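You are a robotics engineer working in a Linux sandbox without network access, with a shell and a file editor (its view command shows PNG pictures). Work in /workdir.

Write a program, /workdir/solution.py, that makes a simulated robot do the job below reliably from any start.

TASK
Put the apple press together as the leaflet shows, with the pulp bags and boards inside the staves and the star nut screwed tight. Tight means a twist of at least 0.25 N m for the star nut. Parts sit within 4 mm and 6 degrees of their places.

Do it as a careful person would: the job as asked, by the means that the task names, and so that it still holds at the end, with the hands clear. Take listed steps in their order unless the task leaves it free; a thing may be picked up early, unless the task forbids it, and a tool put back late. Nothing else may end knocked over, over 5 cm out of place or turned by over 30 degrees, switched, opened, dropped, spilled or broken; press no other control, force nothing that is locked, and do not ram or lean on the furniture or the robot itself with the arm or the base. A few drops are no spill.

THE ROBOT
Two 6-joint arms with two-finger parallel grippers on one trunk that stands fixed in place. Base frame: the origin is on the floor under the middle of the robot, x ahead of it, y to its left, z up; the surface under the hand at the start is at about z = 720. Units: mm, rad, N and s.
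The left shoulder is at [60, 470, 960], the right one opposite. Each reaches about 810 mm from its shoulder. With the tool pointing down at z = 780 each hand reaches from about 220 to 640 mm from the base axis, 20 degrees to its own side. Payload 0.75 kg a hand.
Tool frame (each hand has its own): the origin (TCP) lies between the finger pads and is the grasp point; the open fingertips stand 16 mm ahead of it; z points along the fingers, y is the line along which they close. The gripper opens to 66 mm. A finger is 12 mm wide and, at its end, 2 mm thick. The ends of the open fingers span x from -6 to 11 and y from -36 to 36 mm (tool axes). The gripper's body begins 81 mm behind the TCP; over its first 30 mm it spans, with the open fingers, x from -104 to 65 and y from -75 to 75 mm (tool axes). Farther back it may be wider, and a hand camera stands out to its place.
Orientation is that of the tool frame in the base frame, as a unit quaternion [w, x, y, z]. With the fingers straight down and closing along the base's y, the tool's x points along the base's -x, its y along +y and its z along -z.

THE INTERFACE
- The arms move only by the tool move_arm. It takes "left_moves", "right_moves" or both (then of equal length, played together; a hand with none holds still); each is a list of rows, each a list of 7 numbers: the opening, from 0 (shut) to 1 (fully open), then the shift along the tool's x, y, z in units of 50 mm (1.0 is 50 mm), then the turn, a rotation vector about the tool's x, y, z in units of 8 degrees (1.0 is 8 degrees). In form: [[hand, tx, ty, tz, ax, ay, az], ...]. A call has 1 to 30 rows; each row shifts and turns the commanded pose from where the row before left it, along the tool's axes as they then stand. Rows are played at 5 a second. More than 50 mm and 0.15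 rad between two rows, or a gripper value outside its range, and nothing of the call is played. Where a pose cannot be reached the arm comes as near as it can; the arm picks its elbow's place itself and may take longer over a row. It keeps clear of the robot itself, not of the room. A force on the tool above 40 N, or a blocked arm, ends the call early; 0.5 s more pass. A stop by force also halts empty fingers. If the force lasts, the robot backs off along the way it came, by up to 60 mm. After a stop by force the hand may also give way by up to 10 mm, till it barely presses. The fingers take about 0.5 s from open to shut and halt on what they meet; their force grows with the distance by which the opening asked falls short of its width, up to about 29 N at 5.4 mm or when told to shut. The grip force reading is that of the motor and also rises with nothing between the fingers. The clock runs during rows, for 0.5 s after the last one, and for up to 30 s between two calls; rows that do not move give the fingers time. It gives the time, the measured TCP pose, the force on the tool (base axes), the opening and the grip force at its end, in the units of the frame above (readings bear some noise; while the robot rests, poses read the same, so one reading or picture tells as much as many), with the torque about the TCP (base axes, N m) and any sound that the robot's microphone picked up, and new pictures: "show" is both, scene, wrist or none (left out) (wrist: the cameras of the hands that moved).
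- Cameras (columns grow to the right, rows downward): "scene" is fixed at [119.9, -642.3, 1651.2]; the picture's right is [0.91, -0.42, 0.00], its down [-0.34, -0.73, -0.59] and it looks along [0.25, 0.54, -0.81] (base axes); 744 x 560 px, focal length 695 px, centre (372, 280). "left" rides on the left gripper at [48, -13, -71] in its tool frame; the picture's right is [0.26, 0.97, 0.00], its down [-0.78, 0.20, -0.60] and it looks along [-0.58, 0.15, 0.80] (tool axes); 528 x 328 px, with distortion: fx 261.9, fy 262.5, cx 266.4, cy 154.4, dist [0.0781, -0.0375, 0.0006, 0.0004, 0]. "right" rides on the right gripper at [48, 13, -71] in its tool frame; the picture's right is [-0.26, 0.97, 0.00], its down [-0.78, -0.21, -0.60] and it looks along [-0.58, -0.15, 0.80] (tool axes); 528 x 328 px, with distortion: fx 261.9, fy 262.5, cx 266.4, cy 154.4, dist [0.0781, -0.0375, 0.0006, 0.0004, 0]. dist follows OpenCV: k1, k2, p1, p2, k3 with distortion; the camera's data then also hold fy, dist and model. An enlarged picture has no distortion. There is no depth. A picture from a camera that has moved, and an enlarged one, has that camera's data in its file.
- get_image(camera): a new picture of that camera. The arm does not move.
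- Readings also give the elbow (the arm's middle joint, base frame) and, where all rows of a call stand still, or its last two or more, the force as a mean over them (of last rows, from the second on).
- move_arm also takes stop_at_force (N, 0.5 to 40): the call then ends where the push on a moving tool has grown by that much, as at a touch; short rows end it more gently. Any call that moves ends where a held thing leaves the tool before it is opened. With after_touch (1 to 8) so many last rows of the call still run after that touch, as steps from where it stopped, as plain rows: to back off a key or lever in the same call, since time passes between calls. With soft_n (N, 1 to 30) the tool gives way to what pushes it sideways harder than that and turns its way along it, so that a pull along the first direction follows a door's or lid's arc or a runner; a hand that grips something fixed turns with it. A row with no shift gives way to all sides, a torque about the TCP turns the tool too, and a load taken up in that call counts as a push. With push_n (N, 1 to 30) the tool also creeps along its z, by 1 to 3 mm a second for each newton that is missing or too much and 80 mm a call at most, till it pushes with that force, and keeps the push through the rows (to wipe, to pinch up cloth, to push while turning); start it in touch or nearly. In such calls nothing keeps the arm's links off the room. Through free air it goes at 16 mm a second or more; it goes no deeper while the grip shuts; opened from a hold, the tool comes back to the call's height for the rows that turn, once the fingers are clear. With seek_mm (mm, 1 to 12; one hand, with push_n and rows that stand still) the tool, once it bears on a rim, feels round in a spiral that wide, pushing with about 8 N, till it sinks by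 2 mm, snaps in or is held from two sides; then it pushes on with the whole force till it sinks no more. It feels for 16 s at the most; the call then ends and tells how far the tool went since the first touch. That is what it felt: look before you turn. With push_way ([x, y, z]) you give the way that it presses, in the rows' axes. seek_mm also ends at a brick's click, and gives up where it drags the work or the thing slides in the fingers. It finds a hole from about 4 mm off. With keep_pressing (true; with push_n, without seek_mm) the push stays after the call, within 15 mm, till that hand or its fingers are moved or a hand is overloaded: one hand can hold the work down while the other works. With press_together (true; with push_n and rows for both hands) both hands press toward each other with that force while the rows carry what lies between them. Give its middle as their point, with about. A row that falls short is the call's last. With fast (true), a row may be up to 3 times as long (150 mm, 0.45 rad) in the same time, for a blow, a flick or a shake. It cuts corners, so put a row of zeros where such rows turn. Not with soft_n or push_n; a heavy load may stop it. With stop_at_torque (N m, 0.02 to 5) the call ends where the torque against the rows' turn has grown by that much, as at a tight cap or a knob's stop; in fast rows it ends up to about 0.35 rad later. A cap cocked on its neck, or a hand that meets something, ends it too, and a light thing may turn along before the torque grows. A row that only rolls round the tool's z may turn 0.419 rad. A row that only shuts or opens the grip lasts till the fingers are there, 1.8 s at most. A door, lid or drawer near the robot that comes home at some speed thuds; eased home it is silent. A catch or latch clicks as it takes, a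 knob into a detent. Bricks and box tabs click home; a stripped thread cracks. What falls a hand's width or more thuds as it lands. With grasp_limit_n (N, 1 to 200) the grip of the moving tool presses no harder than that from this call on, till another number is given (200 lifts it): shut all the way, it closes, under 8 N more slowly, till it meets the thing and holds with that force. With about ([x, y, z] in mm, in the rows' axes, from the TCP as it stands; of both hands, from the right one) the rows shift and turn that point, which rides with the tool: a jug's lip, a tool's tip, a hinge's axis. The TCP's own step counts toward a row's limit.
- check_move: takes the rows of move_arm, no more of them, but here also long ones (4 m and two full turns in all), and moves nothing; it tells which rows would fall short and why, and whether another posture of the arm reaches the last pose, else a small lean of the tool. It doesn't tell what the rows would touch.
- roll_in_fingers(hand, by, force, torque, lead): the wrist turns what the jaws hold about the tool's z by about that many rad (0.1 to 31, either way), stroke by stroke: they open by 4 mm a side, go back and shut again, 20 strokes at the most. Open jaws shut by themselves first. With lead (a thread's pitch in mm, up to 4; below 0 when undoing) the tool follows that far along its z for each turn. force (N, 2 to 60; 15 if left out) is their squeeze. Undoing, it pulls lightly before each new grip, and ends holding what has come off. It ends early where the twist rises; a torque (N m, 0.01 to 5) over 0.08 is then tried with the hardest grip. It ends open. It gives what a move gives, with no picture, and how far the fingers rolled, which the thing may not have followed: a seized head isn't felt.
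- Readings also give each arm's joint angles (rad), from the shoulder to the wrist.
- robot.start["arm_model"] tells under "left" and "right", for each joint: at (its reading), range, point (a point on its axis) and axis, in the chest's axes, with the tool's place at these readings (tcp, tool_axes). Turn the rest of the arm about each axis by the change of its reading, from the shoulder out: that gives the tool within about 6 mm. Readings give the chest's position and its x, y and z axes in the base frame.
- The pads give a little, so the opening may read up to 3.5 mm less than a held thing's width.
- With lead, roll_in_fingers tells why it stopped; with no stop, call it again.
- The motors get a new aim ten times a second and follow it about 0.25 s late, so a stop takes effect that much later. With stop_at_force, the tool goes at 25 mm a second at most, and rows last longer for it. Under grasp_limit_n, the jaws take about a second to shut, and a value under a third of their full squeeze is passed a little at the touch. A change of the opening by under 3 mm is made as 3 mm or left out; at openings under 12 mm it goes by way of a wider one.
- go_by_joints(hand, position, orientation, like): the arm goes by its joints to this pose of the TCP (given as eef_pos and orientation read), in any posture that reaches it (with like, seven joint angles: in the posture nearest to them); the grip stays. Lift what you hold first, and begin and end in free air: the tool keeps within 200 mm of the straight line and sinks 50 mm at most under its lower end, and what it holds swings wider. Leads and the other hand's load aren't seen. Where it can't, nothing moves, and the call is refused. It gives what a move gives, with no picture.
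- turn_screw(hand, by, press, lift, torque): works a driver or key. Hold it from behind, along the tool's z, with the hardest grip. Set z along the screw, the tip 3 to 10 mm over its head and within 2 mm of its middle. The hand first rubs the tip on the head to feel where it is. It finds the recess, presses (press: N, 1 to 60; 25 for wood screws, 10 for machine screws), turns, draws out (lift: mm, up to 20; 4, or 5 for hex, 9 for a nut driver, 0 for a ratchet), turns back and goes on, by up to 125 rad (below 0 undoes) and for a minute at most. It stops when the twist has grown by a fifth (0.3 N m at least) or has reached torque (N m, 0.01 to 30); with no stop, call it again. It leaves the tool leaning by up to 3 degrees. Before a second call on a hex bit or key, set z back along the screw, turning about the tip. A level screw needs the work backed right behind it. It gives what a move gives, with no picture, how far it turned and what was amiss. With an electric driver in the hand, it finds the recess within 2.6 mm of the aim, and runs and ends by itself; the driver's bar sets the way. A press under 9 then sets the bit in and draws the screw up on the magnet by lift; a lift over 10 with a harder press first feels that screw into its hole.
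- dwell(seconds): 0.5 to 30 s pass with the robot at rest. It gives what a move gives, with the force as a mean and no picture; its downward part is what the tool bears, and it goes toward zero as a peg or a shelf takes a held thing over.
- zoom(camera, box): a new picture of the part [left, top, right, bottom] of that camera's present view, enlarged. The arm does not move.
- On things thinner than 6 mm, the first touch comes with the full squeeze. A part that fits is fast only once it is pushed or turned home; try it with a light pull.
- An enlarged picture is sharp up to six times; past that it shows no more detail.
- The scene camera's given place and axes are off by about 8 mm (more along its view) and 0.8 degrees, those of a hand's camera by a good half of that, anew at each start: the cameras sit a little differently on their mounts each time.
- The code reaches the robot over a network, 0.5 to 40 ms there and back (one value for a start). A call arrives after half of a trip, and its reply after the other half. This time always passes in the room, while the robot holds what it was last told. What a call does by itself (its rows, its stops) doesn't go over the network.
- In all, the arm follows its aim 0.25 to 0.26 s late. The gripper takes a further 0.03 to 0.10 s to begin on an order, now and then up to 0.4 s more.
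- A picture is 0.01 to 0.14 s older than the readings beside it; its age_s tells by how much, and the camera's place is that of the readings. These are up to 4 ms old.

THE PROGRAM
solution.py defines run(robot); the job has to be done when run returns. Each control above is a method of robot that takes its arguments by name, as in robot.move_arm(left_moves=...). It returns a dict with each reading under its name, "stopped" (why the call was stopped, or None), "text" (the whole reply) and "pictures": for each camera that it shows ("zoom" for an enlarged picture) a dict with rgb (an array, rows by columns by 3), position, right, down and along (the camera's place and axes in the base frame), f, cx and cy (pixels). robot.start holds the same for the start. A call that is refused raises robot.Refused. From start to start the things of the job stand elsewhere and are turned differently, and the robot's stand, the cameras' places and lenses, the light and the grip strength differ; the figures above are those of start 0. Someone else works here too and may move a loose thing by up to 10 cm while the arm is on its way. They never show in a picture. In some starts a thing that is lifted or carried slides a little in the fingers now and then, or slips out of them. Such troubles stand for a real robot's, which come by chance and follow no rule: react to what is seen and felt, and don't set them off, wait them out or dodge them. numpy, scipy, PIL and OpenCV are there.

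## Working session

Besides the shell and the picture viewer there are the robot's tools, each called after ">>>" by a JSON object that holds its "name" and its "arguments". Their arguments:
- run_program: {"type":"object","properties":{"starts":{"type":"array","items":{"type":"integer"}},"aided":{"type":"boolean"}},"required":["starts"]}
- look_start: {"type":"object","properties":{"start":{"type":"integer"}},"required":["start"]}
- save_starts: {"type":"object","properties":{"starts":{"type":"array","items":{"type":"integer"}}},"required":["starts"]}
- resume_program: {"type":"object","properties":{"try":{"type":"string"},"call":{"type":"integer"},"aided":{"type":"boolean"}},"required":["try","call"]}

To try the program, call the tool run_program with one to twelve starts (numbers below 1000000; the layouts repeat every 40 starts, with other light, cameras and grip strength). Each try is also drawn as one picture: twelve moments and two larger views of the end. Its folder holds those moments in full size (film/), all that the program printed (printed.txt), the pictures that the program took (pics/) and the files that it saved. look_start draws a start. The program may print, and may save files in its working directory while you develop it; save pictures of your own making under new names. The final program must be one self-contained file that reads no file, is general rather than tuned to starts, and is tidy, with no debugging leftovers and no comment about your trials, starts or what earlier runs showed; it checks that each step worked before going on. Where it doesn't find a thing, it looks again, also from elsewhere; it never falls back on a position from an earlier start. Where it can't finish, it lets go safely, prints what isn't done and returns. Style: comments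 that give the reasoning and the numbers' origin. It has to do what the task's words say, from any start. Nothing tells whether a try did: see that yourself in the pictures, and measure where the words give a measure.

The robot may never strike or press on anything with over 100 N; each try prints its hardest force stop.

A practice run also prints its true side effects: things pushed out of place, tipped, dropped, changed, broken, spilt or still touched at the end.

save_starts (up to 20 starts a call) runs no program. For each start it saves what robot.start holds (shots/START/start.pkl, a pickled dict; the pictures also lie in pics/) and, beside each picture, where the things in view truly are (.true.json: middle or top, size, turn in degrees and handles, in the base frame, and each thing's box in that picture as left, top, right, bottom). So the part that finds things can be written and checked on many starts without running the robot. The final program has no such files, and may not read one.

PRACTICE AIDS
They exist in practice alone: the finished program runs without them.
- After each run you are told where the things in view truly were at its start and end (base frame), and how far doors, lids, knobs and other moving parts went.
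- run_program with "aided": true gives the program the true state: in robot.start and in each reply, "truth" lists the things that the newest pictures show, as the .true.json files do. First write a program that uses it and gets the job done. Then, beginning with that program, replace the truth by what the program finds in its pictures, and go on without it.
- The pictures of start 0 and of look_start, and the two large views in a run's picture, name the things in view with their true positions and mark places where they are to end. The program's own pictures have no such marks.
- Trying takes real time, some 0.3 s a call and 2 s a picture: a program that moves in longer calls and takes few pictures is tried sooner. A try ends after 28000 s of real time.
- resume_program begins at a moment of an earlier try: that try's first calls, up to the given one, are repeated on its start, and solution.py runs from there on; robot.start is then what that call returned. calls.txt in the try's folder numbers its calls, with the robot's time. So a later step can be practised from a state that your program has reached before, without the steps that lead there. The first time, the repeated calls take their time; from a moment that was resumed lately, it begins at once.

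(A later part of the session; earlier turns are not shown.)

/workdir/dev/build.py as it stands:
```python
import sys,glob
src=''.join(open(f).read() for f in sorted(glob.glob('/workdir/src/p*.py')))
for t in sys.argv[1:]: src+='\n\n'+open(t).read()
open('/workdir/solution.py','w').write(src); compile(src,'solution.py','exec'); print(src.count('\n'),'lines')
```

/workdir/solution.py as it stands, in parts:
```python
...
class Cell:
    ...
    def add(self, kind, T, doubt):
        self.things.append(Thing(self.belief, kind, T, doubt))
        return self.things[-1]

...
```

View /workdir/runs/087_start50/film.png

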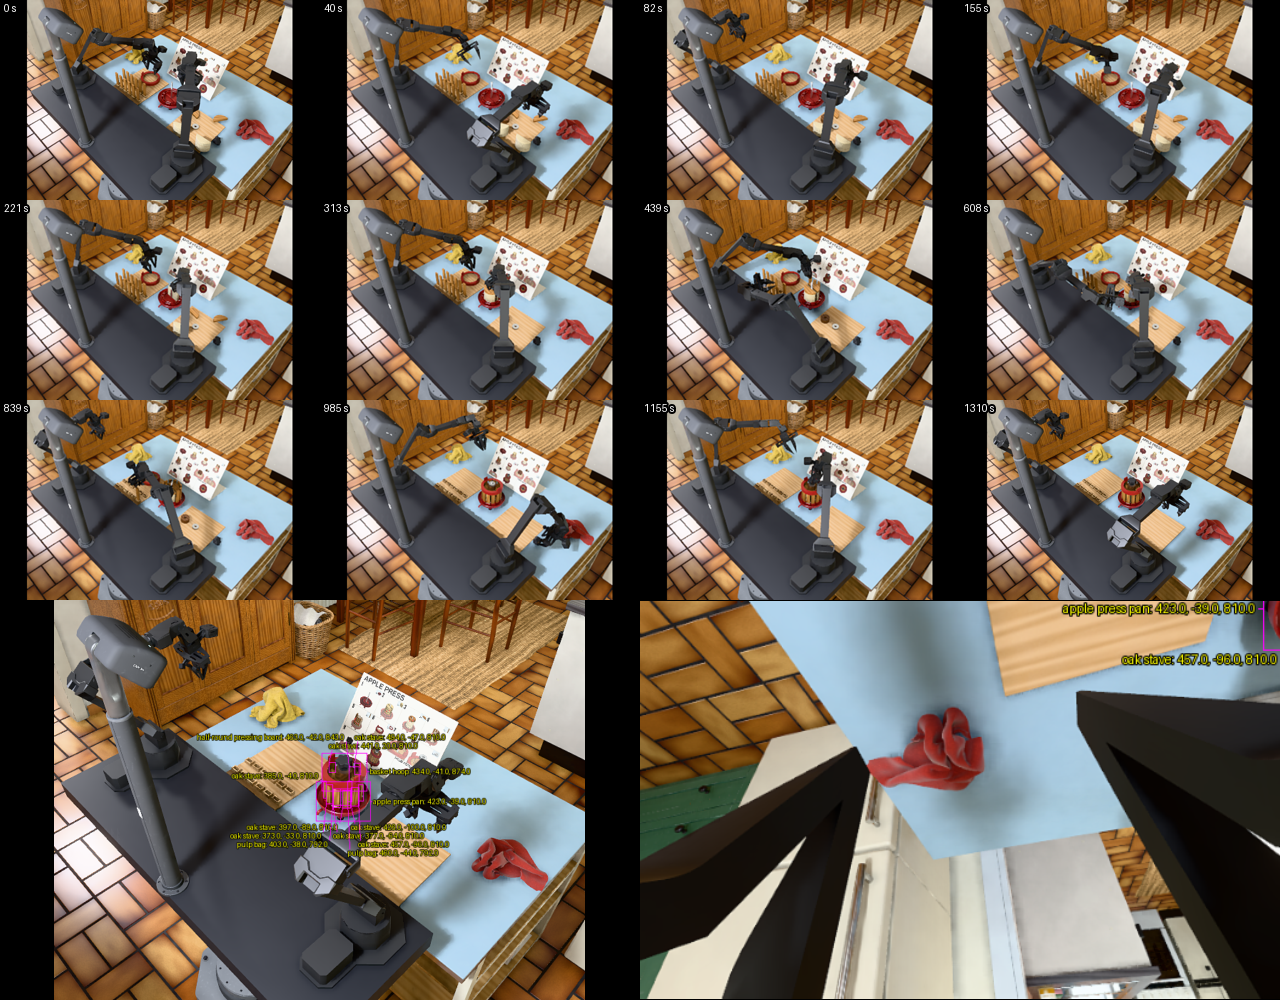

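```bash
cd /workdir && tail -32 runs/087_start50/log.txt | cut -c1-220; ls runs/087_start50/pics | tail -8; ls runs/087_start50/dbg | tail -5; cat dev/h_job.py | cut -c1-260
```

```text
1027  1267 wind 4 got 3.6 F [11.8  9.6  0.7] T [0.12 0.14 0.12] w 49.20 []
1028  1268 wind 4 got 3.4 F [11.4 10.5  0.3] T [0.12 0.14 0.1 ] w 49.10 []
1029  1269 wind 4 got 4.1 F [12.6 12.2  0. ] T [-0.14  0.22  0.11] w 49.20 []
1030  1270 wind 4 got 3.7 F [12.8 11.9  0.9] T [-0.16  0.23  0.11] w 49.20 []
1031  1271 wind 4 got 3.7 F [12.7 12.7 -0.7] T [-0.13  0.24  0.08] w 49.20 []
1032  1272 wind 4 got 3.5 F [12.8 11.9 -0.1] T [0.13 0.2  0.09] w 49.20 []
1033  1273 wind 4 got 3.9 F [11.8 11.3  0.2] T [-0.14  0.27  0.12] w 49.20 []
1034  1274 wind 4 got 3.9 F [11.2 11.9 -0.4] T [-0.11  0.24  0.12] w 49.20 []
1035  1274 wind 4 got 4.1 F [11.8 11.  -0.3] T [0.07 0.23 0.08] w 49.10 []
1036  1275 wind 4 got 3.9 F [12.3 11.8 -0.3] T [0.06 0.23 0.09] w 49.20 []
1037  1276 wind 4 got 4.0 F [14.5 13.5 -1.1] T [-0.02  0.33  0.05] w 49.20 []
1038  1277 wind 4 got 3.9 F [13.2 13.5 -0.7] T [-0.01  0.27  0.06] w 49.20 []
1039  1278 wind 4 got 3.2 F [11.6 12.2 -0.2] T [-0.15  0.09  0.07] w 49.20 []
1040  1279 wind 4 got 3.2 F [11.7 12.1 -4.2] T [ 0.11 -0.19  0.05] w 49.20 []
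1041  1280 wind 4 got 3.3 F [14.1 14.9 -1.8] T [-0.09  0.12  0.07] w 49.10 []
1042  1281 wind 4 got 3.5 F [13.7 14.7 -1.7] T [ 0.02 -0.03  0.04] w 49.10 []
1043  1282 wind 4 got 3.2 F [12.7 14.3 -1.6] T [-0.12  0.1   0.02] w 49.10 []
1044  1283 wind 4 got 3.4 F [ 7.2  7.6 -7.3] T [ 0.27 -0.2   0.05] w 49.10 []
1045  1284 wind 4 got 3.2 F [ 1.4 -1.3 -0.5] T [ 0.07 -0.14  0.06] w 49.10 []
1046  1284 wind 4 got 3.3 F [-1.2 -4.6  0.8] T [ 0.32 -0.2   0.17] w 49.10 []
1047  1285 wind 4 got 2.9 F [-0.4 -4.4 -0.2] T [ 0.13 -0.06  0.11] w 49.10 []
1048  1286 wind 4 got 2.9 F [-1.1 -4.  -1.1] T [ 0.3  -0.13  0.19] w 49.10 []
1049  1287 wind 4 got 2.5 F [-0.7 -5.6 -0.6] T [ 0.37 -0.14  0.3 ] w 49.10 []
1050  1288 wind 4 got 2.6 F [-1.  -5.4  0.1] T [ 0.48 -0.03  0.4 ] w 49.20 []
1051  1289 wind 4 got 1.9 F [-0.8 -5.7 -0.3] T [ 0.4  -0.06  0.56] w 49.20 []
1053  1295 wind -120 got -120.3 F [-9.5 -8.  -2.3] T [ 0.1  -0.06 -0.06] w 66.00 []
1056     0   fit 289 nut slr like 0.67 score 0.81 col 0.72 n 275 surp 2.0 moved [-0.26  0.14 -0.1 ] [-0.28  0.54  1.23]
1056     0 follow_nut -0.37 yaw -38.88 lean 0.35 pan [433.75 -38.33] -96.91
1058  1297 wind 4 got 2.6 F [13.6 12.2  0.2] T [-0.29  0.4   0.55] w 49.60 []
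1059  1298 wind 4 got 1.4 F [15.6 11.8 -0.7] T [-0.36  0.36  0.67] w 49.70 []
1060  1299 let go of nothing, width 65.80
1062  1301 screw None
958_zoom.json
958_zoom.png
964_zoom.json
964_zoom.png
965_zoom.json
965_zoom.png
966_zoom.json
966_zoom.png
1020_288_nut_r.jpg
1020_288_nut_s.jpg
1056_289_nut_l.jpg
1056_289_nut_r.jpg
1056_289_nut_s.jpg
# ---- dev: logging of the job's steps
def _seatname(s): return '%s%d'%(s.kind.name,round(math.degrees(heading(s.local))/30)%12) if s else 'station'
def rel(th,goal):
    d=difference(th.T,goal); R=goal[:3,:3]; return 'off',R.T@d[:3],np.degrees(R.T@d[3:])
logged(Planner,'order',lambda s,r,kind:[_seatname(x) for x in r])
logged(Planner,'plan',lambda s,r,seat,things,*a:(_seatname(seat),r.arm.name,('held' if r.source.thing.holder is r.arm else 'OFFERED') if r.source.thing.holder else centre(r.source.thing),'->',_seatname(r.target.seat),r.goal[:3,3],'cost',r.cost,'tilt %.0f'%(180
logged(Hands,'take',lambda s,r,t:(r,'width',float(t.arm.width),'of',float(t.width)))
logged(Hands,'arrive',lambda s,r,t:(r,*rel(t.arm.load,t.goal),'grasp off %.1f mm %.1f deg'%apart(inv(t.arm.load.local),t.grasp)))
logged(Hands,'enter',lambda s,r,arm,goal,m:(r,*rel(arm.load,goal),'F',vec(arm,'wrist_force')))
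logged(Hands,'deliver',lambda s,r,t,*a:(r,*rel(t.source.thing,t.goal)))
logged(Hands,'sink',lambda s,r,arm,goal,h:(h,*rel(arm.load,goal),'F',vec(arm,'wrist_force')))
_br=Hands.bring
def _logbr(s,arm,T,on,pt,*a):
    m=lambda:T[:3,:3].T@(apply(arm.tool,pt)-apply(T,pt)); b=m(); n=ROB.n; r=_br(s,arm,T,on,pt,*a); log('bring (tool axes)',b,'->',m(),ROB.n-n); return r
Hands.bring=_logbr
def truth_of(c,th):
    r=ROB.get_image(camera='scene'); tr=r.get('truth') or []; key=dict(bag='bag',board='board',stave='stave').get(th.kind.name,th.kind.name)
    T=[t for t in tr if key in t['name']]; pn=[t for t in tr if 'pan' in t['name']]
    if not T or not pn: return None
    P=shift(*pn[0]['centre'][:2],720)@turn(Z,rad(pn[0]['yaw']))@shift(0,11); near=apply(inv(c.pan.T),centre(th)); t=min(T,key=lambda t:np.linalg.norm(apply(inv(P),t['centre'])-near))
    d=apply(inv(P),t['centre'])-near
    return (d,t['yaw']-pn[0]['yaw'],t['tilt']) if np.linalg.norm(d)<25 else None
_fill=Job.fill
def _logfill(s,seat):
    _fill(s,seat); th=[t for t in s.things if t.seat is seat][0]
    log('FILLED',_seatname(seat),'misfit %.1f mm %.1f deg'%tuple(misfit(th,s.pan.T@seat.local)),*(['truth-belief',truth_of(s,th)] if ROB.truth else [])); checkpoint(s,_seatname(seat))
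Job.fill=_logfill
_fa=Job.find_again
def _logfa(s,th): log('LOST',th.kind.name,centre(th),'held' if th.holder else ''); _fa(s,th); log('FOUND',th.kind.name,centre(th),'lean',lean(th.T))
Job.find_again=_logfa
def adopt(c):
    "an old checkpoint becomes a Job"
    c.__class__=Job
    if c.bare.shape!=TILES.shape[:2]: c.bare=np.pad(c.bare,[(2,4),(0,0)]); c.map_under([t for t in c.things if t.kind in GRASPS and t.kind is not STAVE])
    for k,v in dict(later={},sighted={},tight=False,cameras=[c.scene]+[a.camera for a in c.arms]).items(): c.__dict__.setdefault(k,v)
    for t in c.things+[c.probe]: t.__dict__.setdefault('seat',None); t.__dict__.setdefault('carrier',t.__dict__.pop('holder',None))
    c.__dict__.setdefault('pushed',[]); c.__dict__.setdefault('fumbles',0); c.__dict__.setdefault('turned',0.); c.__dict__.setdefault('friction',[.15])
    for a in c.arms: a.both=c.arms; a.__dict__.setdefault('gripped',0.); a.__dict__.setdefault('command',forward(a.sign,a.aim))
    for a in c.arms: c.sighted.setdefault(a.camera,np.eye(4))
    return c
_lg=Hands.let_go
def _loglg(s,arm,o):
    if not arm.load: log('let go of nothing, width',float(arm.width))
    _lg(s,arm,o)
Hands.let_go=_loglg
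def sounds(arm): return [l for l in arm.reply['text'].splitlines() if 'sound' in l.lower() or 'hear' in l.lower()]
logged(Job,'follow_nut',lambda s,r,nut:(r,'yaw',math.degrees(heading(nut.T)),'lean',lean(nut.T),'pan',s.pan.T[:2,3],math.degrees(heading(s.pan.T))))
logged(Job,'screw',lambda s,r,nut:(r,))
_wi=Hands.wind
def _logwi(s,arm,T,n,a,*p,**k):
    try: _wi(s,arm,T,n,a,*p,**k)
    finally: log('wind %.0f got %.1f'%(math.degrees(a),math.degrees(heading(T@inv(arm.tool)))),'F',vec(arm,'wrist_force'),'T',vec(arm,'wrist_torque'),'w',float(arm.width),sounds(arm))
Hands.wind=_logwi
_cg=Counted.__getattr__
def _cget(s,k):
    f=_cg(s,k)
    def g(**kw):
        r=f(**kw); x=[l for l in r.get('text','').splitlines() if 'sound' in l.lower() or 'heard' in l.lower()]
        if x: log('SOUND',x)
        return r
    return g
Counted.__getattr__=_cget
_ro=Cell.route
def _logro(s,arm,q0,q1,*a):
    g=[Placed(arm.with_load(q)).gap(Placed(s.other(arm).with_load(s.other(arm).q)),40) for q in(q0,q1)]
    if min(g)<25: log('CLOSE to other arm',arm.name,np.array(g))
    return _ro(s,arm,q0,q1,*a)
Cell.route=_logro
_sv=Survey.survey
def _logsv(s): _sv(s); describe(s); checkpoint(s,"surveyed")
Survey.survey=_logsv
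logged(Shoves,'make',lambda s,r,sh:(r,sh.manner,sh.arm.name,sh.thing.kind.name,'cost',sh.cost,'w',float(sh.opening),'end',apply(sh.end,sh.thing.kind.mesh.middle),'lean',lean(sh.end),'axis',sh.end[:3,2],'F',vec(sh.arm,'wrist_force')))
_ex=Arm.expect
def _logex(s,T,mm):
    d=apart(s.tool,T)[0]
    if d>.55*mm: log('EXPECT',s.name,float(d),'of',mm)
    _ex(s,T,mm)
Arm.expect=_logex

logged(Shoves,'scoop_up',lambda s,r,sh:(r,'width',float(sh.arm.width),'tilt %.0f'%(180-lean(sh.tools[1])),*(('tips in bag',apply(inv(sh.thing.local),TIP),'tool z',inv(sh.thing.local)[:3,2],'tool y',inv(sh.thing.local)[:3,1],'vs plan',*rel(sh.thing,sh.end)) if 
```

```bash
cd /workdir && cat > /tmp/chk.py <<'E'
import numpy as np,sys
D={
50:("423 -39 -97","409 16 -157;470 9 142;489 -16 113;426 -100 173;397 -89 143;377 -64 114;373 -33 83;441 20 173;385 -4 54;494 -47 -97;457 -96 -156","434 -41 83","403 -38 84;463 -42 -97;460 -44 -97"),
51:("381 -191 -91","391 -252 179;445 -162 -61;393 -131 178;360 -243 -31;363 -138 -151;421 -245 -152;424 -140 -31;338 -220 -61;331 -190 -91;444 -223 58;453 -193 -90;340 -160 59","393 -191 -91","420 -191 -91;363 -191 89"),
52:("479 -162 -88","435 -133 -119;542 -129 -59;438 -194 -57;491 -222 -179;428 -163 90;521 -214 -148;488 -101 -178;457 -110 -149;519 -108 -29;550 -160 -89;543 -190 -119;460 -215 -28","489 -162 -89","460 -162 92;461 -163 91"),
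53:("347 -141 -97","310 -106 53;395 -94 143;414 -119 114;366 -82 -6;382 -199 -157;406 -179 -127;298 -136 83;302 -167 113;350 -203 171;321 -191 143;418 -150 83;335 -86 23","359 -143 83","328 -140 83;387 -146 -97"),
54:("462 2 81","405 43 51;430 61 21;413 -43 142;391 14 81;395 -18 111;473 -53 -160;441 -56 171;489 52 141;511 -5 81;498 -34 -129;508 26 111;461 64 170","453 3 -99","423 6 81;422 8 81"),
55:("376 -32 -95","331 -59 115;442 -7 115;352 -83 147;421 18 146;437 -68 -123;448 -38 -96;391 28 176;360 22 25;337 2 55;326 -28 87;381 -94 174;413 -88 -152","387 -33 86","358 -32 -94;417 -35 -95"),
56:("423 -31 -100","387 6 50;412 24 -160;473 14 140;491 -12 110;454 -90 -162;480 -72 -129;394 -80 141;376 -54 109;373 -22 80;443 27 172;423 -93 170;493 -44 -102","434 -32 81","405 -29 81;405 -28 81"),
57:("376 80 -93","383 19 178;390 141 177;441 107 -63;420 130 -32;447 76 87;414 25 -154;359 134 -154;336 114 -123;326 83 88;332 53 -64;353 29 -33;437 46 57","388 80 -93","415 80 -93;357 80 86"),
58:("535 -36 -85","596 -1 125;495 -70 123;606 -31 -85;600 -62 64;519 -91 155;550 -96 -176;485 -40 94;572 20 154;580 -86 35;511 15 -145;491 -9 -115;540 26 5","546 -36 -85","517 -38 95;574 -33 -85"),
59:("462 -92 -89","524 -60 121;471 -31 -179;442 -145 151;473 -152 -180;441 -40 -149;503 -144 -149;412 -93 90;421 -123 121;502 -38 150;533 -91 -89;525 -121 -119;420 -62 -119","474 -93 91","500 -92 -89;501 -91 -89")}
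def report(D):
  A=lambda s:np.array([[float(v) for v in p.split()] for p in s.split(';')]); w=lambda a,m:(a+m/2)%m-m/2
  for k,(p,s,h,b) in D.items():
    p=A(p)[0]; a=np.radians(p[2]); R=np.array([[np.cos(a),-np.sin(a)],[np.sin(a),np.cos(a)]]); loc=lambda x:(A(x)[:,:2]-p[:2])@R-[0,11]
    S=loc(s); ang=np.degrees(np.arctan2(S[:,1],S[:,0])); n=np.round(ang/30); e=np.linalg.norm(S-61*np.c_[np.cos(np.radians(30*n)),np.sin(np.radians(30*n))],axis=1)
    B=loc(b); eb=np.hypot(B[:,0],abs(B[:,1])-28.5)
    print(k,'staves',len(set(n%12)),'max %.1f mm %.0f deg'%(e.max(),abs(w(A(s)[:,2]-p[2]-30*n-90,180)).max()),'| hoop %.1f mm %.0f deg'%(np.linalg.norm(loc(h)),abs(w(A(h)[0,2]-p[2],180))),'| bags, boards',eb.round(1),abs(w(A(b)[:,2]-p[2],180)).max(),'deg')
if __name__=='__main__': report(D)
E
python /tmp/chk.py; for s in 50 51 52 53 54 55 56 57 58 59; do echo "== $s fills: $(grep -c FILLED runs/087_start$s/log.txt) worst $(grep FILLED runs/087_start$s/log.txt | sed 's/.*FILLED //' | sort -k3 -n | tail -1) | sounds $(grep -c SOUND runs/087_start$s/log.txt) stops $(grep -c STOP runs/087_start$s/log.txt)"; grep "wind 4 " runs/087_start$s/log.txt | tail -1 | cut -c1-120; grep follow_nut runs/087_start$s/log.txt | tail -1| cut -c1-80; grep SOUND runs/087_start$s/log.txt | cut -c1-140 | head -4; done
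python - <<'E'
import glob,cv2,numpy as np
ims=[]
for s in range(50,60):
    f=sorted(glob.glob(f'/workdir/runs/087_start{s}/pics/*_zoom.png'),key=lambda p:int(p.split('/')[-1].split('_')[0]))[-3:]
    col=[]
    for p in f:
        im=cv2.imread(p); im=cv2.resize(im,(200,200)); col.append(im)
    c=np.vstack(col); cv2.putText(c,str(s),(4,20),0,.7,(0,255,255),2); ims.append(c)
cv2.imwrite('/tmp/ends.png',np.hstack(ims))
E
```

```text
50 staves 11 max 1.2 mm 1 deg | hoop 0.7 mm 0 deg | bags, boards [2.9 2.  2.2] 1.0 deg
51 staves 12 max 1.2 mm 1 deg | hoop 1.0 mm 0 deg | bags, boards [0.8 0.6] 0.0 deg
52 staves 12 max 1.5 mm 2 deg | hoop 1.1 mm 1 deg | bags, boards [1.6 0.6] 1.0 deg
53 staves 12 max 1.3 mm 2 deg | hoop 1.3 mm 0 deg | bags, boards [2.  0.8] 0.0 deg
54 staves 12 max 1.6 mm 1 deg | hoop 2.0 mm 0 deg | bags, boards [2.2 1. ] 0.0 deg
55 staves 12 max 1.4 mm 3 deg | hoop 0.1 mm 1 deg | bags, boards [1.6 1.7] 1.0 deg
56 staves 12 max 1.4 mm 2 deg | hoop 0.9 mm 1 deg | bags, boards [1.3 0.8] 1.0 deg
57 staves 12 max 1.4 mm 1 deg | hoop 1.2 mm 0 deg | bags, boards [2.1 1.8] 1.0 deg
58 staves 12 max 1.7 mm 2 deg | hoop 1.0 mm 0 deg | bags, boards [0.7 0.6] 0.0 deg
59 staves 12 max 1.4 mm 1 deg | hoop 1.6 mm 0 deg | bags, boards [1.6 0.6] 0.0 deg
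== 50 fills: 20 worst stave0 misfit 1.6 mm 0.6 deg | sounds 0 stops 0
1059  1298 wind 4 got 1.4 F [15.6 11.8 -0.7] T [-0.36  0.36  0.67] w 49.70 []
1056     0 follow_nut -0.37 yaw -38.88 lean 0.35 pan [433.75 -38.33] -96.91
== 51 fills: 20 worst stave0 misfit 1.2 mm 0.4 deg | sounds 0 stops 0
 977  1182 wind 4 got -0.5 F [ 3.2 -0.1  2.7] T [0.56 0.15 0.7 ] w 49.60 []
 971     0 follow_nut -0.43 yaw 36.17 lean 0.29 pan [ 392.03 -192.29] -90.90
== 52 fills: 20 worst bag0 misfit 2.0 mm 0.5 deg | sounds 0 stops 0
1049  1326 wind 4 got -0.3 F [5.  2.3 4.5] T [-0.14  0.21  0.72] w 49.10 []
1042     0 follow_nut -0.72 yaw 46.24 lean 0.12 pan [ 489.71 -158.15] -88.12
== 53 fills: 20 worst bag6 misfit 2.2 mm 0.6 deg | sounds 0 stops 0
1009  1251 wind 4 got -0.1 F [4.3 2.2 3. ] T [-0.48  0.1   0.66] w 49.10 []
1003     0 follow_nut -0.46 yaw 34.12 lean 0.42 pan [ 357.44 -141.6 ] -96.81
== 54 fills: 20 worst bag0 misfit 1.9 mm 0.5 deg | sounds 0 stops 0
1064  1343 wind 4 got 1.0 F [ 2.4 -5.2 -4. ] T [ 0.07 -0.23  0.76] w 49.70 []
1047     0 follow_nut -0.35 yaw 12.57 lean 0.16 pan [454.38   5.44] 81.08
== 55 fills: 20 worst stave2 misfit 1.2 mm 0.8 deg | sounds 0 stops 0
1052  1271 wind 4 got 0.1 F [ 4.   3.7 -5.1] T [0.32 0.15 0.65] w 49.30 []
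1047     0 follow_nut -0.80 yaw 89.83 lean 0.31 pan [390.04 -32.48] -94.70
== 56 fills: 20 worst bag0 misfit 2.2 mm 0.8 deg | sounds 0 stops 1
1053  1303 wind 4 got 1.9 F [-1.9 -7.  -0.6] T [0.48 0.09 0.62] w 49.10 []
1023     0 follow_nut -0.69 yaw -50.63 lean 0.32 pan [435.36 -35.1 ] -99.94
== 57 fills: 20 worst bag0 misfit 1.4 mm 1.0 deg | sounds 0 stops 0
1080  1249 wind 4 got -0.0 F [ 3.1 -5.2  5.4] T [0.06 0.09 0.67] w 49.00 []
1059     0 follow_nut -0.77 yaw 37.68 lean 0.21 pan [386.13  82.16] -92.91
== 58 fills: 20 worst bag0 misfit 2.5 mm 0.1 deg | sounds 0 stops 1
1264  1630 wind 4 got 1.4 F [ -7.  -10.9  -0.6] T [0.48 0.02 0.84] w 49.50 []
1249     0 follow_nut -1.23 yaw 63.36 lean 0.44 pan [546.23 -35.81] -85.58
== 59 fills: 20 worst hoop0 misfit 2.3 mm 0.4 deg | sounds 0 stops 1
1089  1412 wind 4 got 1.2 F [-6.1 -6.7  0.1] T [ 0.56 -0.5   0.66] w 49.10 []
1059     0 follow_nut -0.27 yaw 73.10 lean 0.41 pan [468.3  -87.24] -88.54
```

View /tmp/ends.png

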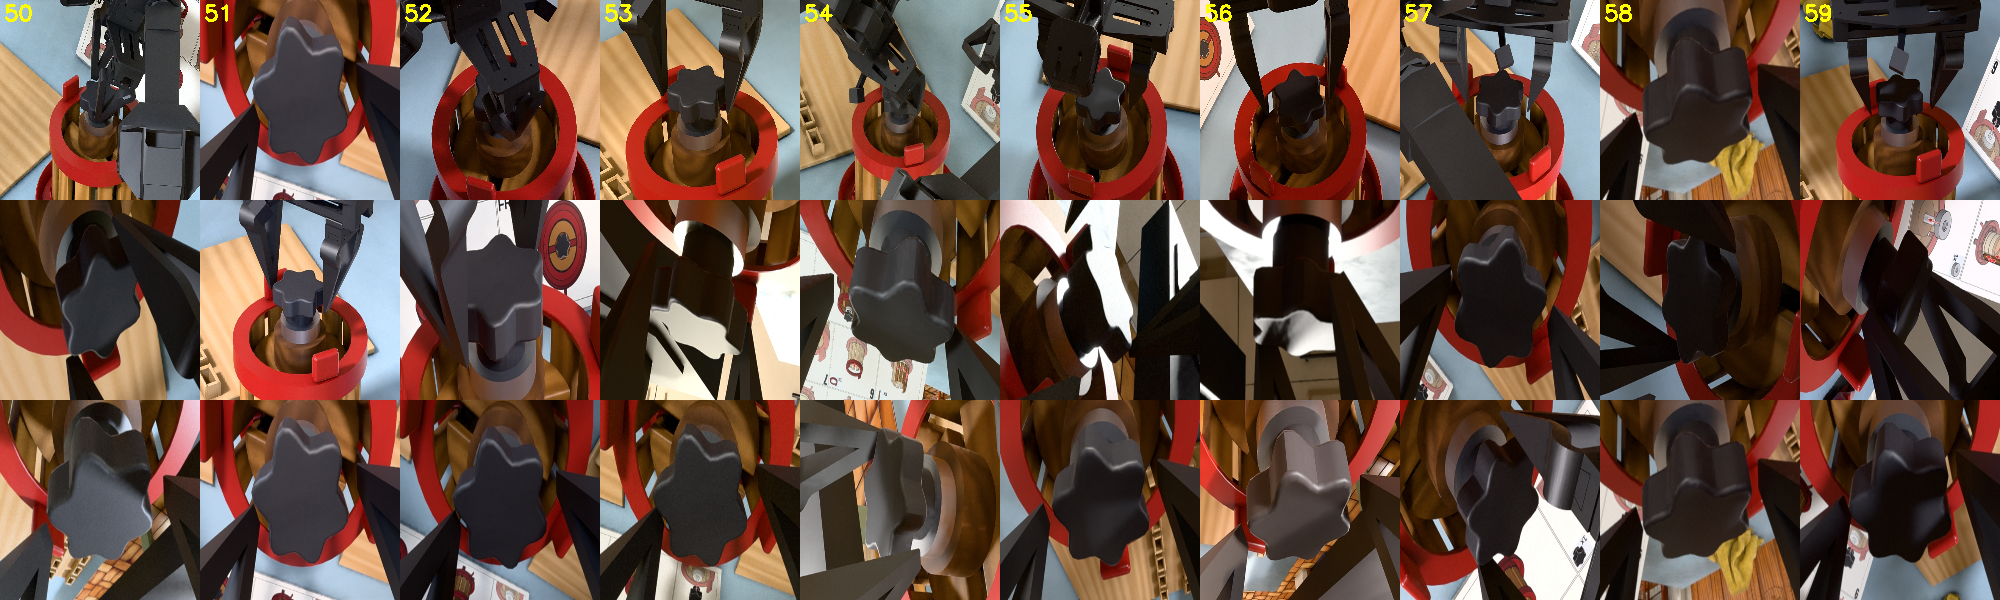

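```bash
cd /workdir && python dev/build.py && python - <<'E'
import ast,re,collections
s=open('solution.py').read(); t=ast.parse(s)
print('long lines',[i+1 for i,l in enumerate(s.splitlines()) if len(l)>120])
used=collections.Counter()
for n in ast.walk(t):
    if isinstance(n,ast.Name) and isinstance(n.ctx,ast.Load): used[n.id]+=1
    if isinstance(n,ast.Attribute) and isinstance(n.ctx,ast.Load): used[n.attr]+=1
defs=set()
for n in ast.walk(t):
    if isinstance(n,(ast.FunctionDef,ast.ClassDef)): defs.add(n.name)
    if isinstance(n,ast.Name) and isinstance(n.ctx,ast.Store): defs.add(n.id)
    if isinstance(n,ast.Attribute) and isinstance(n.ctx,ast.Store): defs.add(n.attr)
    if isinstance(n,ast.alias): defs.add(n.asname or n.name)
print('unused',sorted(d for d in defs if not used[d] and not d.startswith('_')))
for f in ast.walk(t):
    if isinstance(f,ast.FunctionDef):
        loads={n.id for n in ast.walk(f) if isinstance(n,ast.Name) and isinstance(n.ctx,ast.Load)}
        st={n.id for n in ast.walk(f) if isinstance(n,ast.Name) and isinstance(n.ctx,ast.Store)}|{a.arg for a in f.args.args}
        u=[x for x in st-loads if x not in('_','self')]
        if u: print('  local unused',f.name,u)
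E
echo '--- file access / debug'; grep -n -E "\bopen\(|pickle|imwrite|imread|truth|\blog\(|TODO|XXX|debug|/workdir|/tmp|sleep" solution.py
echo '--- remarks on trials'; grep -n -i -E "trial|\btries\b|practice|\bruns?\b|\bstarts?\b.*[0-9]|earlier|showed|layout|experiment|was seen|observed" solution.py | grep -E '#|"""' | cut -c1-170
echo '--- prints'; grep -n "print(" solution.py | cut -c1-150; sed -n 1,45p solution.py
```

```text
3316 lines
long lines []
unused ['run']
  local unused follow ['side']
  local unused cost ['k', 'grasps', 'arm']
--- file access / debug
171:    Its sharp edges are in truth rounded off with the radius `rounding`.  Those inside its outline are often
618:# Each material's range of log(red / green), log(blue / green) and log(brightness), in sun and shade, once the
695:        r, g, b = np.moveaxis(2 * np.log(self.image), 2, 0)
1982:        # What sticks into a board when laid flat on the table is in truth propped on that board's edge.
--- remarks on trials
211:        """Where those edge points seem to be: an outline runs where the view grazes the rounding."""
686:        """How clearly (0 to about 1) an edge across each of these directions runs within `blur` px of each place."""
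1716:        self.bare = np.zeros(TILES.shape[:2])       # above 0 where the table was seen with nothing on it
2446:        """Fit a thing anew, allowing that it has moved by each of `doubts` in turn.  Returns whether it was seen.
2802:        # The tips start 24 mm up its end face, 6 mm short of it.  These radii keep them on it with 5 to 15 N.
3029:FREE_RUN = rad(1200)    # the nut has 4 1/4 turns to go, so after its first stroke it surely runs free this far
3054:        """Look for a held thing that may have swung far round between the pads.  Returns whether it was seen."""
3220:        """A quick stroke on a nut that should run free.  If it does not, all further strokes are slow."""
--- prints
3108:            print(f"A {thing.kind.name} has slipped out of the fingers.")
3140:            print("Trying another way:", trouble)
3143:            print("Making sure again:", trouble)
3285:        print(f"Step done: {kind.name}")
3315:            print("Stopped:", trouble)
3316:    print("Not done: " + job.undone() if job.undone() else "The press is put together and its nut is tight.")
"""Put the apple press together as its leaflet shows, and screw the star nut tight.

The arms are soft and their readings are off by millimetres and degrees, while the parts fit to about a millimetre.
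So one Kalman filter keeps the errors of both arms and all cameras along with the pose of every thing, and it is
corrected by fitting the things' outlines to the edges in pictures.  The pan is the common landmark.

The job: find the pan and calibrate on it, find the parts and map the table, then for each seat in the leaflet's order
plan an arm and a grasp, carry the part there under the other hand's camera, and look whether it sits.  A part that
slips is measured anew in the fingers; one that was moved or has fallen is searched for and fetched.
"""
import copy
import math
from collections import Counter
from functools import cached_property
from itertools import product

import cv2
import numpy as np
from scipy import ndimage
from scipy.optimize import linear_sum_assignment
from scipy.spatial import ConvexHull
from scipy.spatial.transform import Rotation

# ---------------------------------------------------------------- geometry
# A pose is a 4 x 4 matrix, in mm.  Angles are in rad unless a name says deg.

X, Y, Z = np.eye(3)
rad = math.radians


def unit(v):
    return np.asarray(v, float) / np.linalg.norm(v)


def rot(v):
    """Rotation matrix of a rotation vector."""
    x, y, z = (float(c) for c in v)
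    a = math.sqrt(x * x + y * y + z * z)
    if a < 1e-12:
        return np.eye(3)
    k = np.array([[0, -z, y], [z, 0, -x], [-y, x, 0]]) / a
    return np.eye(3) + math.sin(a) * k + (1 - math.cos(a)) * k @ k


def rotvec(R):
```

```bash
cd /workdir && python - <<'E'
import tokenize
for t in tokenize.generate_tokens(open('solution.py').readline):
    if t.type==tokenize.COMMENT and not t.string.startswith('# ---'): print(t.start[0],t.string[2:])
E
```

```text
25 A pose is a 4 x 4 matrix, in mm.  Angles are in rad unless a name says deg.
197 Faces that meet at under 32 degrees stand for a smooth surface: they show only as an outline.
271 Two convex solids are parted along a face's normal or across two edges, if at all.
283 Link lengths and ranges are those of robot.start["arm_model"], turned back to zero angles.
284 Joints: waist, shoulder, elbow, forearm roll, wrist pitch, tool roll.  The left arm's three
285 roll axes point the other way; `sign` is -1 for it and +1 for the right arm.
290 inside the ranges, and off the stretched
291 elbow and the straight wrist
292 (link, kg, centre of mass): typical of this class of arm; only the proportions matter.
356 Sizes are those of the parts themselves, measured in calibrated close-up pictures.  A part's origin
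357 is the middle of its underside as it stands in the finished press (the pan's: on the table).
359 table top, from the robot's description
360 the parts are laid out on and beside two 9 mm work boards
361 the pan's floor, over the table
362 twelve pockets, every 30 degrees from the rib
366 of the spindle's thread
442 The staves wait in two rows of six sockets.
450 An A3 card that leans back by 30 degrees on a foot.  It faces the robot, to within 45 degrees.
457 z, x from, to, y from, to
463 In the tool's axes: the fingers' rail, the gripper's body, and the housings on either side of it.
468 In the axes of the links: turret, upper arm, the two halves of the forearm, wrist.
484 The arms and cameras are some millimetres and degrees from where they read, anew at each start, while a
485 stave has under a millimetre of play in its pocket.  So one Kalman filter holds the errors of both arms,
486 all three cameras and every thing, and each picture of anything known corrects them all.
597 The mounts' errors as the robot's description gives them, and a little on the focal length.
617 directions of edges that are told apart
618 Each material's range of log(red / green), log(blue / green) and log(brightness), in sun and shade, once the
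619 camera's colour cast is taken off so that the table's first two come to TABLE_TINT.
630 what is worked out for every pixel is kept in one byte, in steps of this
643 pixel centres are whole numbers here
648 The square root evens out the grain and the contrast between light and shade.
773 Points closer than 4 px tell the same.
778 Pixels for each of: the mesh's shift and turn in its own axes, and the focal length's error.
784 of a camera that has moved on since
795 Seven quantities for each picture: the thing's error as seen from that camera, and the lens's.
841 px for one deviation
889 Neighbouring points err alike, so each counts as a fifth.
931 the joints' readings come in these steps
932 How far the links may truly stand from the readings: for good (rad), by their weight (rad per N m),
933 changing as the arm moves (rad), and all together (mm).  These make up the "some millimetres and
934 2 to 6 degrees" of the robot's description.
939 How far a joint stops short of its command (rad), measured by moving each way in free air: friction,
940 the friction that comes with the load (per N m), and the give under the load (per N m).
944 the units of a row
976 offset, sag, play and rounding of each joint; shift of the whole arm
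983 what it holds, and the opening read on taking that
984 -1 to 1: which way each joint last went
985 what the lag was lately seen to be beyond the above, each way
988 Where it is.
1022 as the carrier of a thing
1046 How it is moved.
1063 what both ways share is the command's drift, which ends here
1183 what the arms are bolted to, and the robot's own margin
1184 Till the things are found, all the room that they and the leaflet could fill is kept out of.
1187 Loose things may be moved unseen, and there is clutter.  None of it is higher than this.
1189 drawn in over the stand, out of the other arm's way
1222 Moving.
1238 coarse to fine
1241 Where an end lies low, or closer to something than the margin, the way may too, near that end.
1284 the robot has kept the arm off itself, and further rows would count from there
1287 Looking.
1339 The fingers stand in the picture's lower part, so the points are put above its middle.
1416 Within a tile the thing looks the same but for a shift.
1462 the middle of the finger pads, in the tool's axes
1463 mm that the open hand comes in and draws off along its fingers
1528 The lines off a stave's axis keep the fingertips off the table where it lies.  Those at its middle get it
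1529 out of a corner.
1541 The last line is for a nut that lies on its star.
1604 clearances that are enough; much less is only a last resort
1676 x from, to, y from, to: the table as far as an arm reaches
1677 the table is mapped in squares of this size
1679 Round the rim and on the spindle's top; a camera that has these in view sees the whole pan.
1682 it stands flat on the table
1683 close up, parts come to a likeness of 0.45 to 0.8, and grain and shadows to under 0.25
1684 in two views at once, likeness and share of edges add up to over 1.1 for parts, else under 1
1685 will do when nothing better turns up anywhere
1715 each camera's pose when it was last corrected by the pan
1716 above 0 where the table was seen with nothing on it
1717 stands in for candidates
1729 The pan is the landmark for everything else.
1767 The first fits began degrees off, where errors do not add up linearly.  So all are done again.
1811 The loose things.
1850 The table's edge, with the floor behind it, looks much like a strip of oak.
1898 from which it has been looked at
1899 the pictures that show it
1953 Upside down, the nut shows much the same outline, but it would then hover or be sunk in the table.
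1982 What sticks into a board when laid flat on the table is in truth propped on that board's edge.
2065 it is so large that the search tells its place to some centimetres only
2086 Shifted by one socket it would fit nearly as well, so those places are weighed too.
2090 Its board goes on for 250 mm on one side of the staves.
2151 It may stick out over a board's edge, as long as it is borne well past its middle in every direction.
2162 The parts are laid out within an arm's length of the pan; failing that, the whole table is searched.
2207 A stave that came straight down could catch on the board, 4 mm beside it.  So it comes in low: from outside
2208 or, where the arm is too short for that, from the side on which there is no stave yet.
2217 The nut is first set on the spindle's top.  It is turned by whole sixths, so that the grip is the same each time.
2220 The leaflet's steps 2 to 9.  Within a step the order is free.
2222 the way up from where a thing is taken
2223 what it costs to put a thing down on the way and take it anew
2235 the seats for the present kind of part that are still to come, and their berths
2315 A toppled bag needs room round it to be stood up.
2334 Were it to fall, it had better fall only a little way, and onto the bare table.
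2352 all others stay obstacles
2367 A stave is laid on its face or its edge, whichever suits the next grasp; all else stays upright.
2381 If one stop will not do, the thing is moved anyhow, and upright if it can be: from there it may.
2387 mm by which a command may lead a thing that is held up; the soft arm then presses with 10 to 20 N
2404 what it rests on sets its height, which pictures tell to 2.5 mm
2424 Looking.
2509 Taking.
2551 The hand is put in line while its fingertips are still short of the thing, and once more round it.
2570 Pinched askew, it may or may not turn square to the pads.
2582 Putting down.
2665 Pressed hard, the arm would give way sideways and drag the thing along.
2679 What no pinch can get hold of is first moved with the fingertips.  A toppled bag is wider than the fingers open.
2680 On its round side it can be rolled into them; or else it is steered to the work board and tipped up over that
2681 board's edge.  A flat thing that lies too far out is dragged nearer, and one that has landed on its edge is felled.
2683 midway between the fingers' ends, in the tool's axes
2684 the share of a thing's radius that may stick out over the table's edge
2685 Lengths and radii.  Fingertips 44 mm apart cannot make a bag follow a much tighter bend than these.
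2713 the hand either way round
2732 from where to where the fingertips have pushed or dragged something
2733 how often a bag has got away from a scoop
2757 A toppled bag.
2770 how far it has rolled already
2779 The lower fingertip goes so far past the round side's widest point, and stays so high over the ground.
2791 It lies as `rest` on the frame `place`, and is pushed along that frame's x.
2802 The tips start 24 mm up its end face, 6 mm short of it.  These radii keep them on it with 5 to 15 N.
2805 Where something is in a finger's way, the tips keep closer together and off the middle, and start steeper.
2814 near a corner it stands less firmly
2824 Its end is flat and high.  Its side is met low down, or it would roll; there it either slopes or overhangs.
2826 Close to the robot the hand can only lean the other way, and a finger's edge does the pushing.
2856 The most promising way is followed up first, and a push is worked out only when its turn has come.
2877 A flat thing out of reach.
2923 Anything else.
2952 What is to slide is met low down or, if something is in the way there, near its top.
2994 the bag is 41 mm thick
3014 with a lead of 9 mm the soft arm presses with about 6 N
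3027 the washer's top, over the table
3028 N m beyond the joints' friction.  The task asks 0.25; at about 1.1 the whole press turns.
3029 the nut has 4 1/4 turns to go, so after its first stroke it surely runs free this far
3030 a tight nut's twist grows by 0.1 N m a degree, so such a step cannot turn the press
3039 the torques read on the nut while it ran free
3076 It looks the same every 30 degrees, and is taken to have turned by the least of these.
3089 then it was the scene camera that was off
3195 The task allows 4 mm and 6 degrees.  Some of that is kept for what the cameras may miss, and a
3196 board has to leave room for the staves as well.
3198 Each stop makes another less welcome, lest a part be passed to and fro.  A failing hold is given up.
3210 The nut.
3214 It is glossy and may mirror the fingers, so less likeness than usual has to do.
3252 A nut that has slipped round is taken anew.
3278 The whole job.
```

```bash
cd /workdir && grep -n -A24 "def follow(" src/p50_arm.py
```

```text
173:    def follow(self, path, gain=0.5, **options):
174-        """Go through true joint angles.  That share (`gain`) of the lag left over is allowed for from then on."""
175-        gone = np.ptp([self.goal + self.bend(self.goal)] + list(path), axis=0) > 4e-3
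176-        self.send(self.rows_through(path), **options)
177-        miss = np.clip(self.goal - self.reading, -0.012, 0.012) * gone
178-        for side, way in zip(self.trim, (-1, 1)):
179-            side += gain * miss * np.where(self.way * way > 0, 1, 0.3)
180-
181-    def expect(self, T, mm):
182-        """Friction leaves the tool 7 mm off its place at most.  Much more means that something has kept it back."""
183-        if apart(self.tool, T)[0] > mm:
184-            self.anchor()
185-            raise Interrupted(self, f"the {self.name} hand falls short of its place")
186-
187-    def leg(self, q0, q1, speed=1.0):
188-        """Joint angles, a row apart, straight from q0 to q1."""
189-        frames = forward(self.sign, np.linspace(q0, q1, 7))
190-        steps = np.array([apart(a, b) for a, b in zip(frames, frames[1:])]).max(0) * 6
191-        length = max(steps[0] / 44, steps[1] / 7.8, np.abs(q1 - q0).max() / 0.16)
192-        return list(q0 + eased(length / speed)[:, None] * (q1 - q0))
193-
194-    def through(self, postures):
195-        return [q for a, b in zip(postures, postures[1:]) for q in self.leg(a, b, 0.8 if self.load else 1.0)]
196-
197-    def line(self, A, B, speed=1.0):
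```

```bash
cd /workdir && python dev/build.py && md5sum solution.py && cp solution.py /tmp/final_088.py && python -c "import solution; print(solution.run)"
```

```text
3316 lines
b9032bcf5cc2c043f0ddf74617a00daf  solution.py
<function run at 0x7f99e8a78fe0>
```

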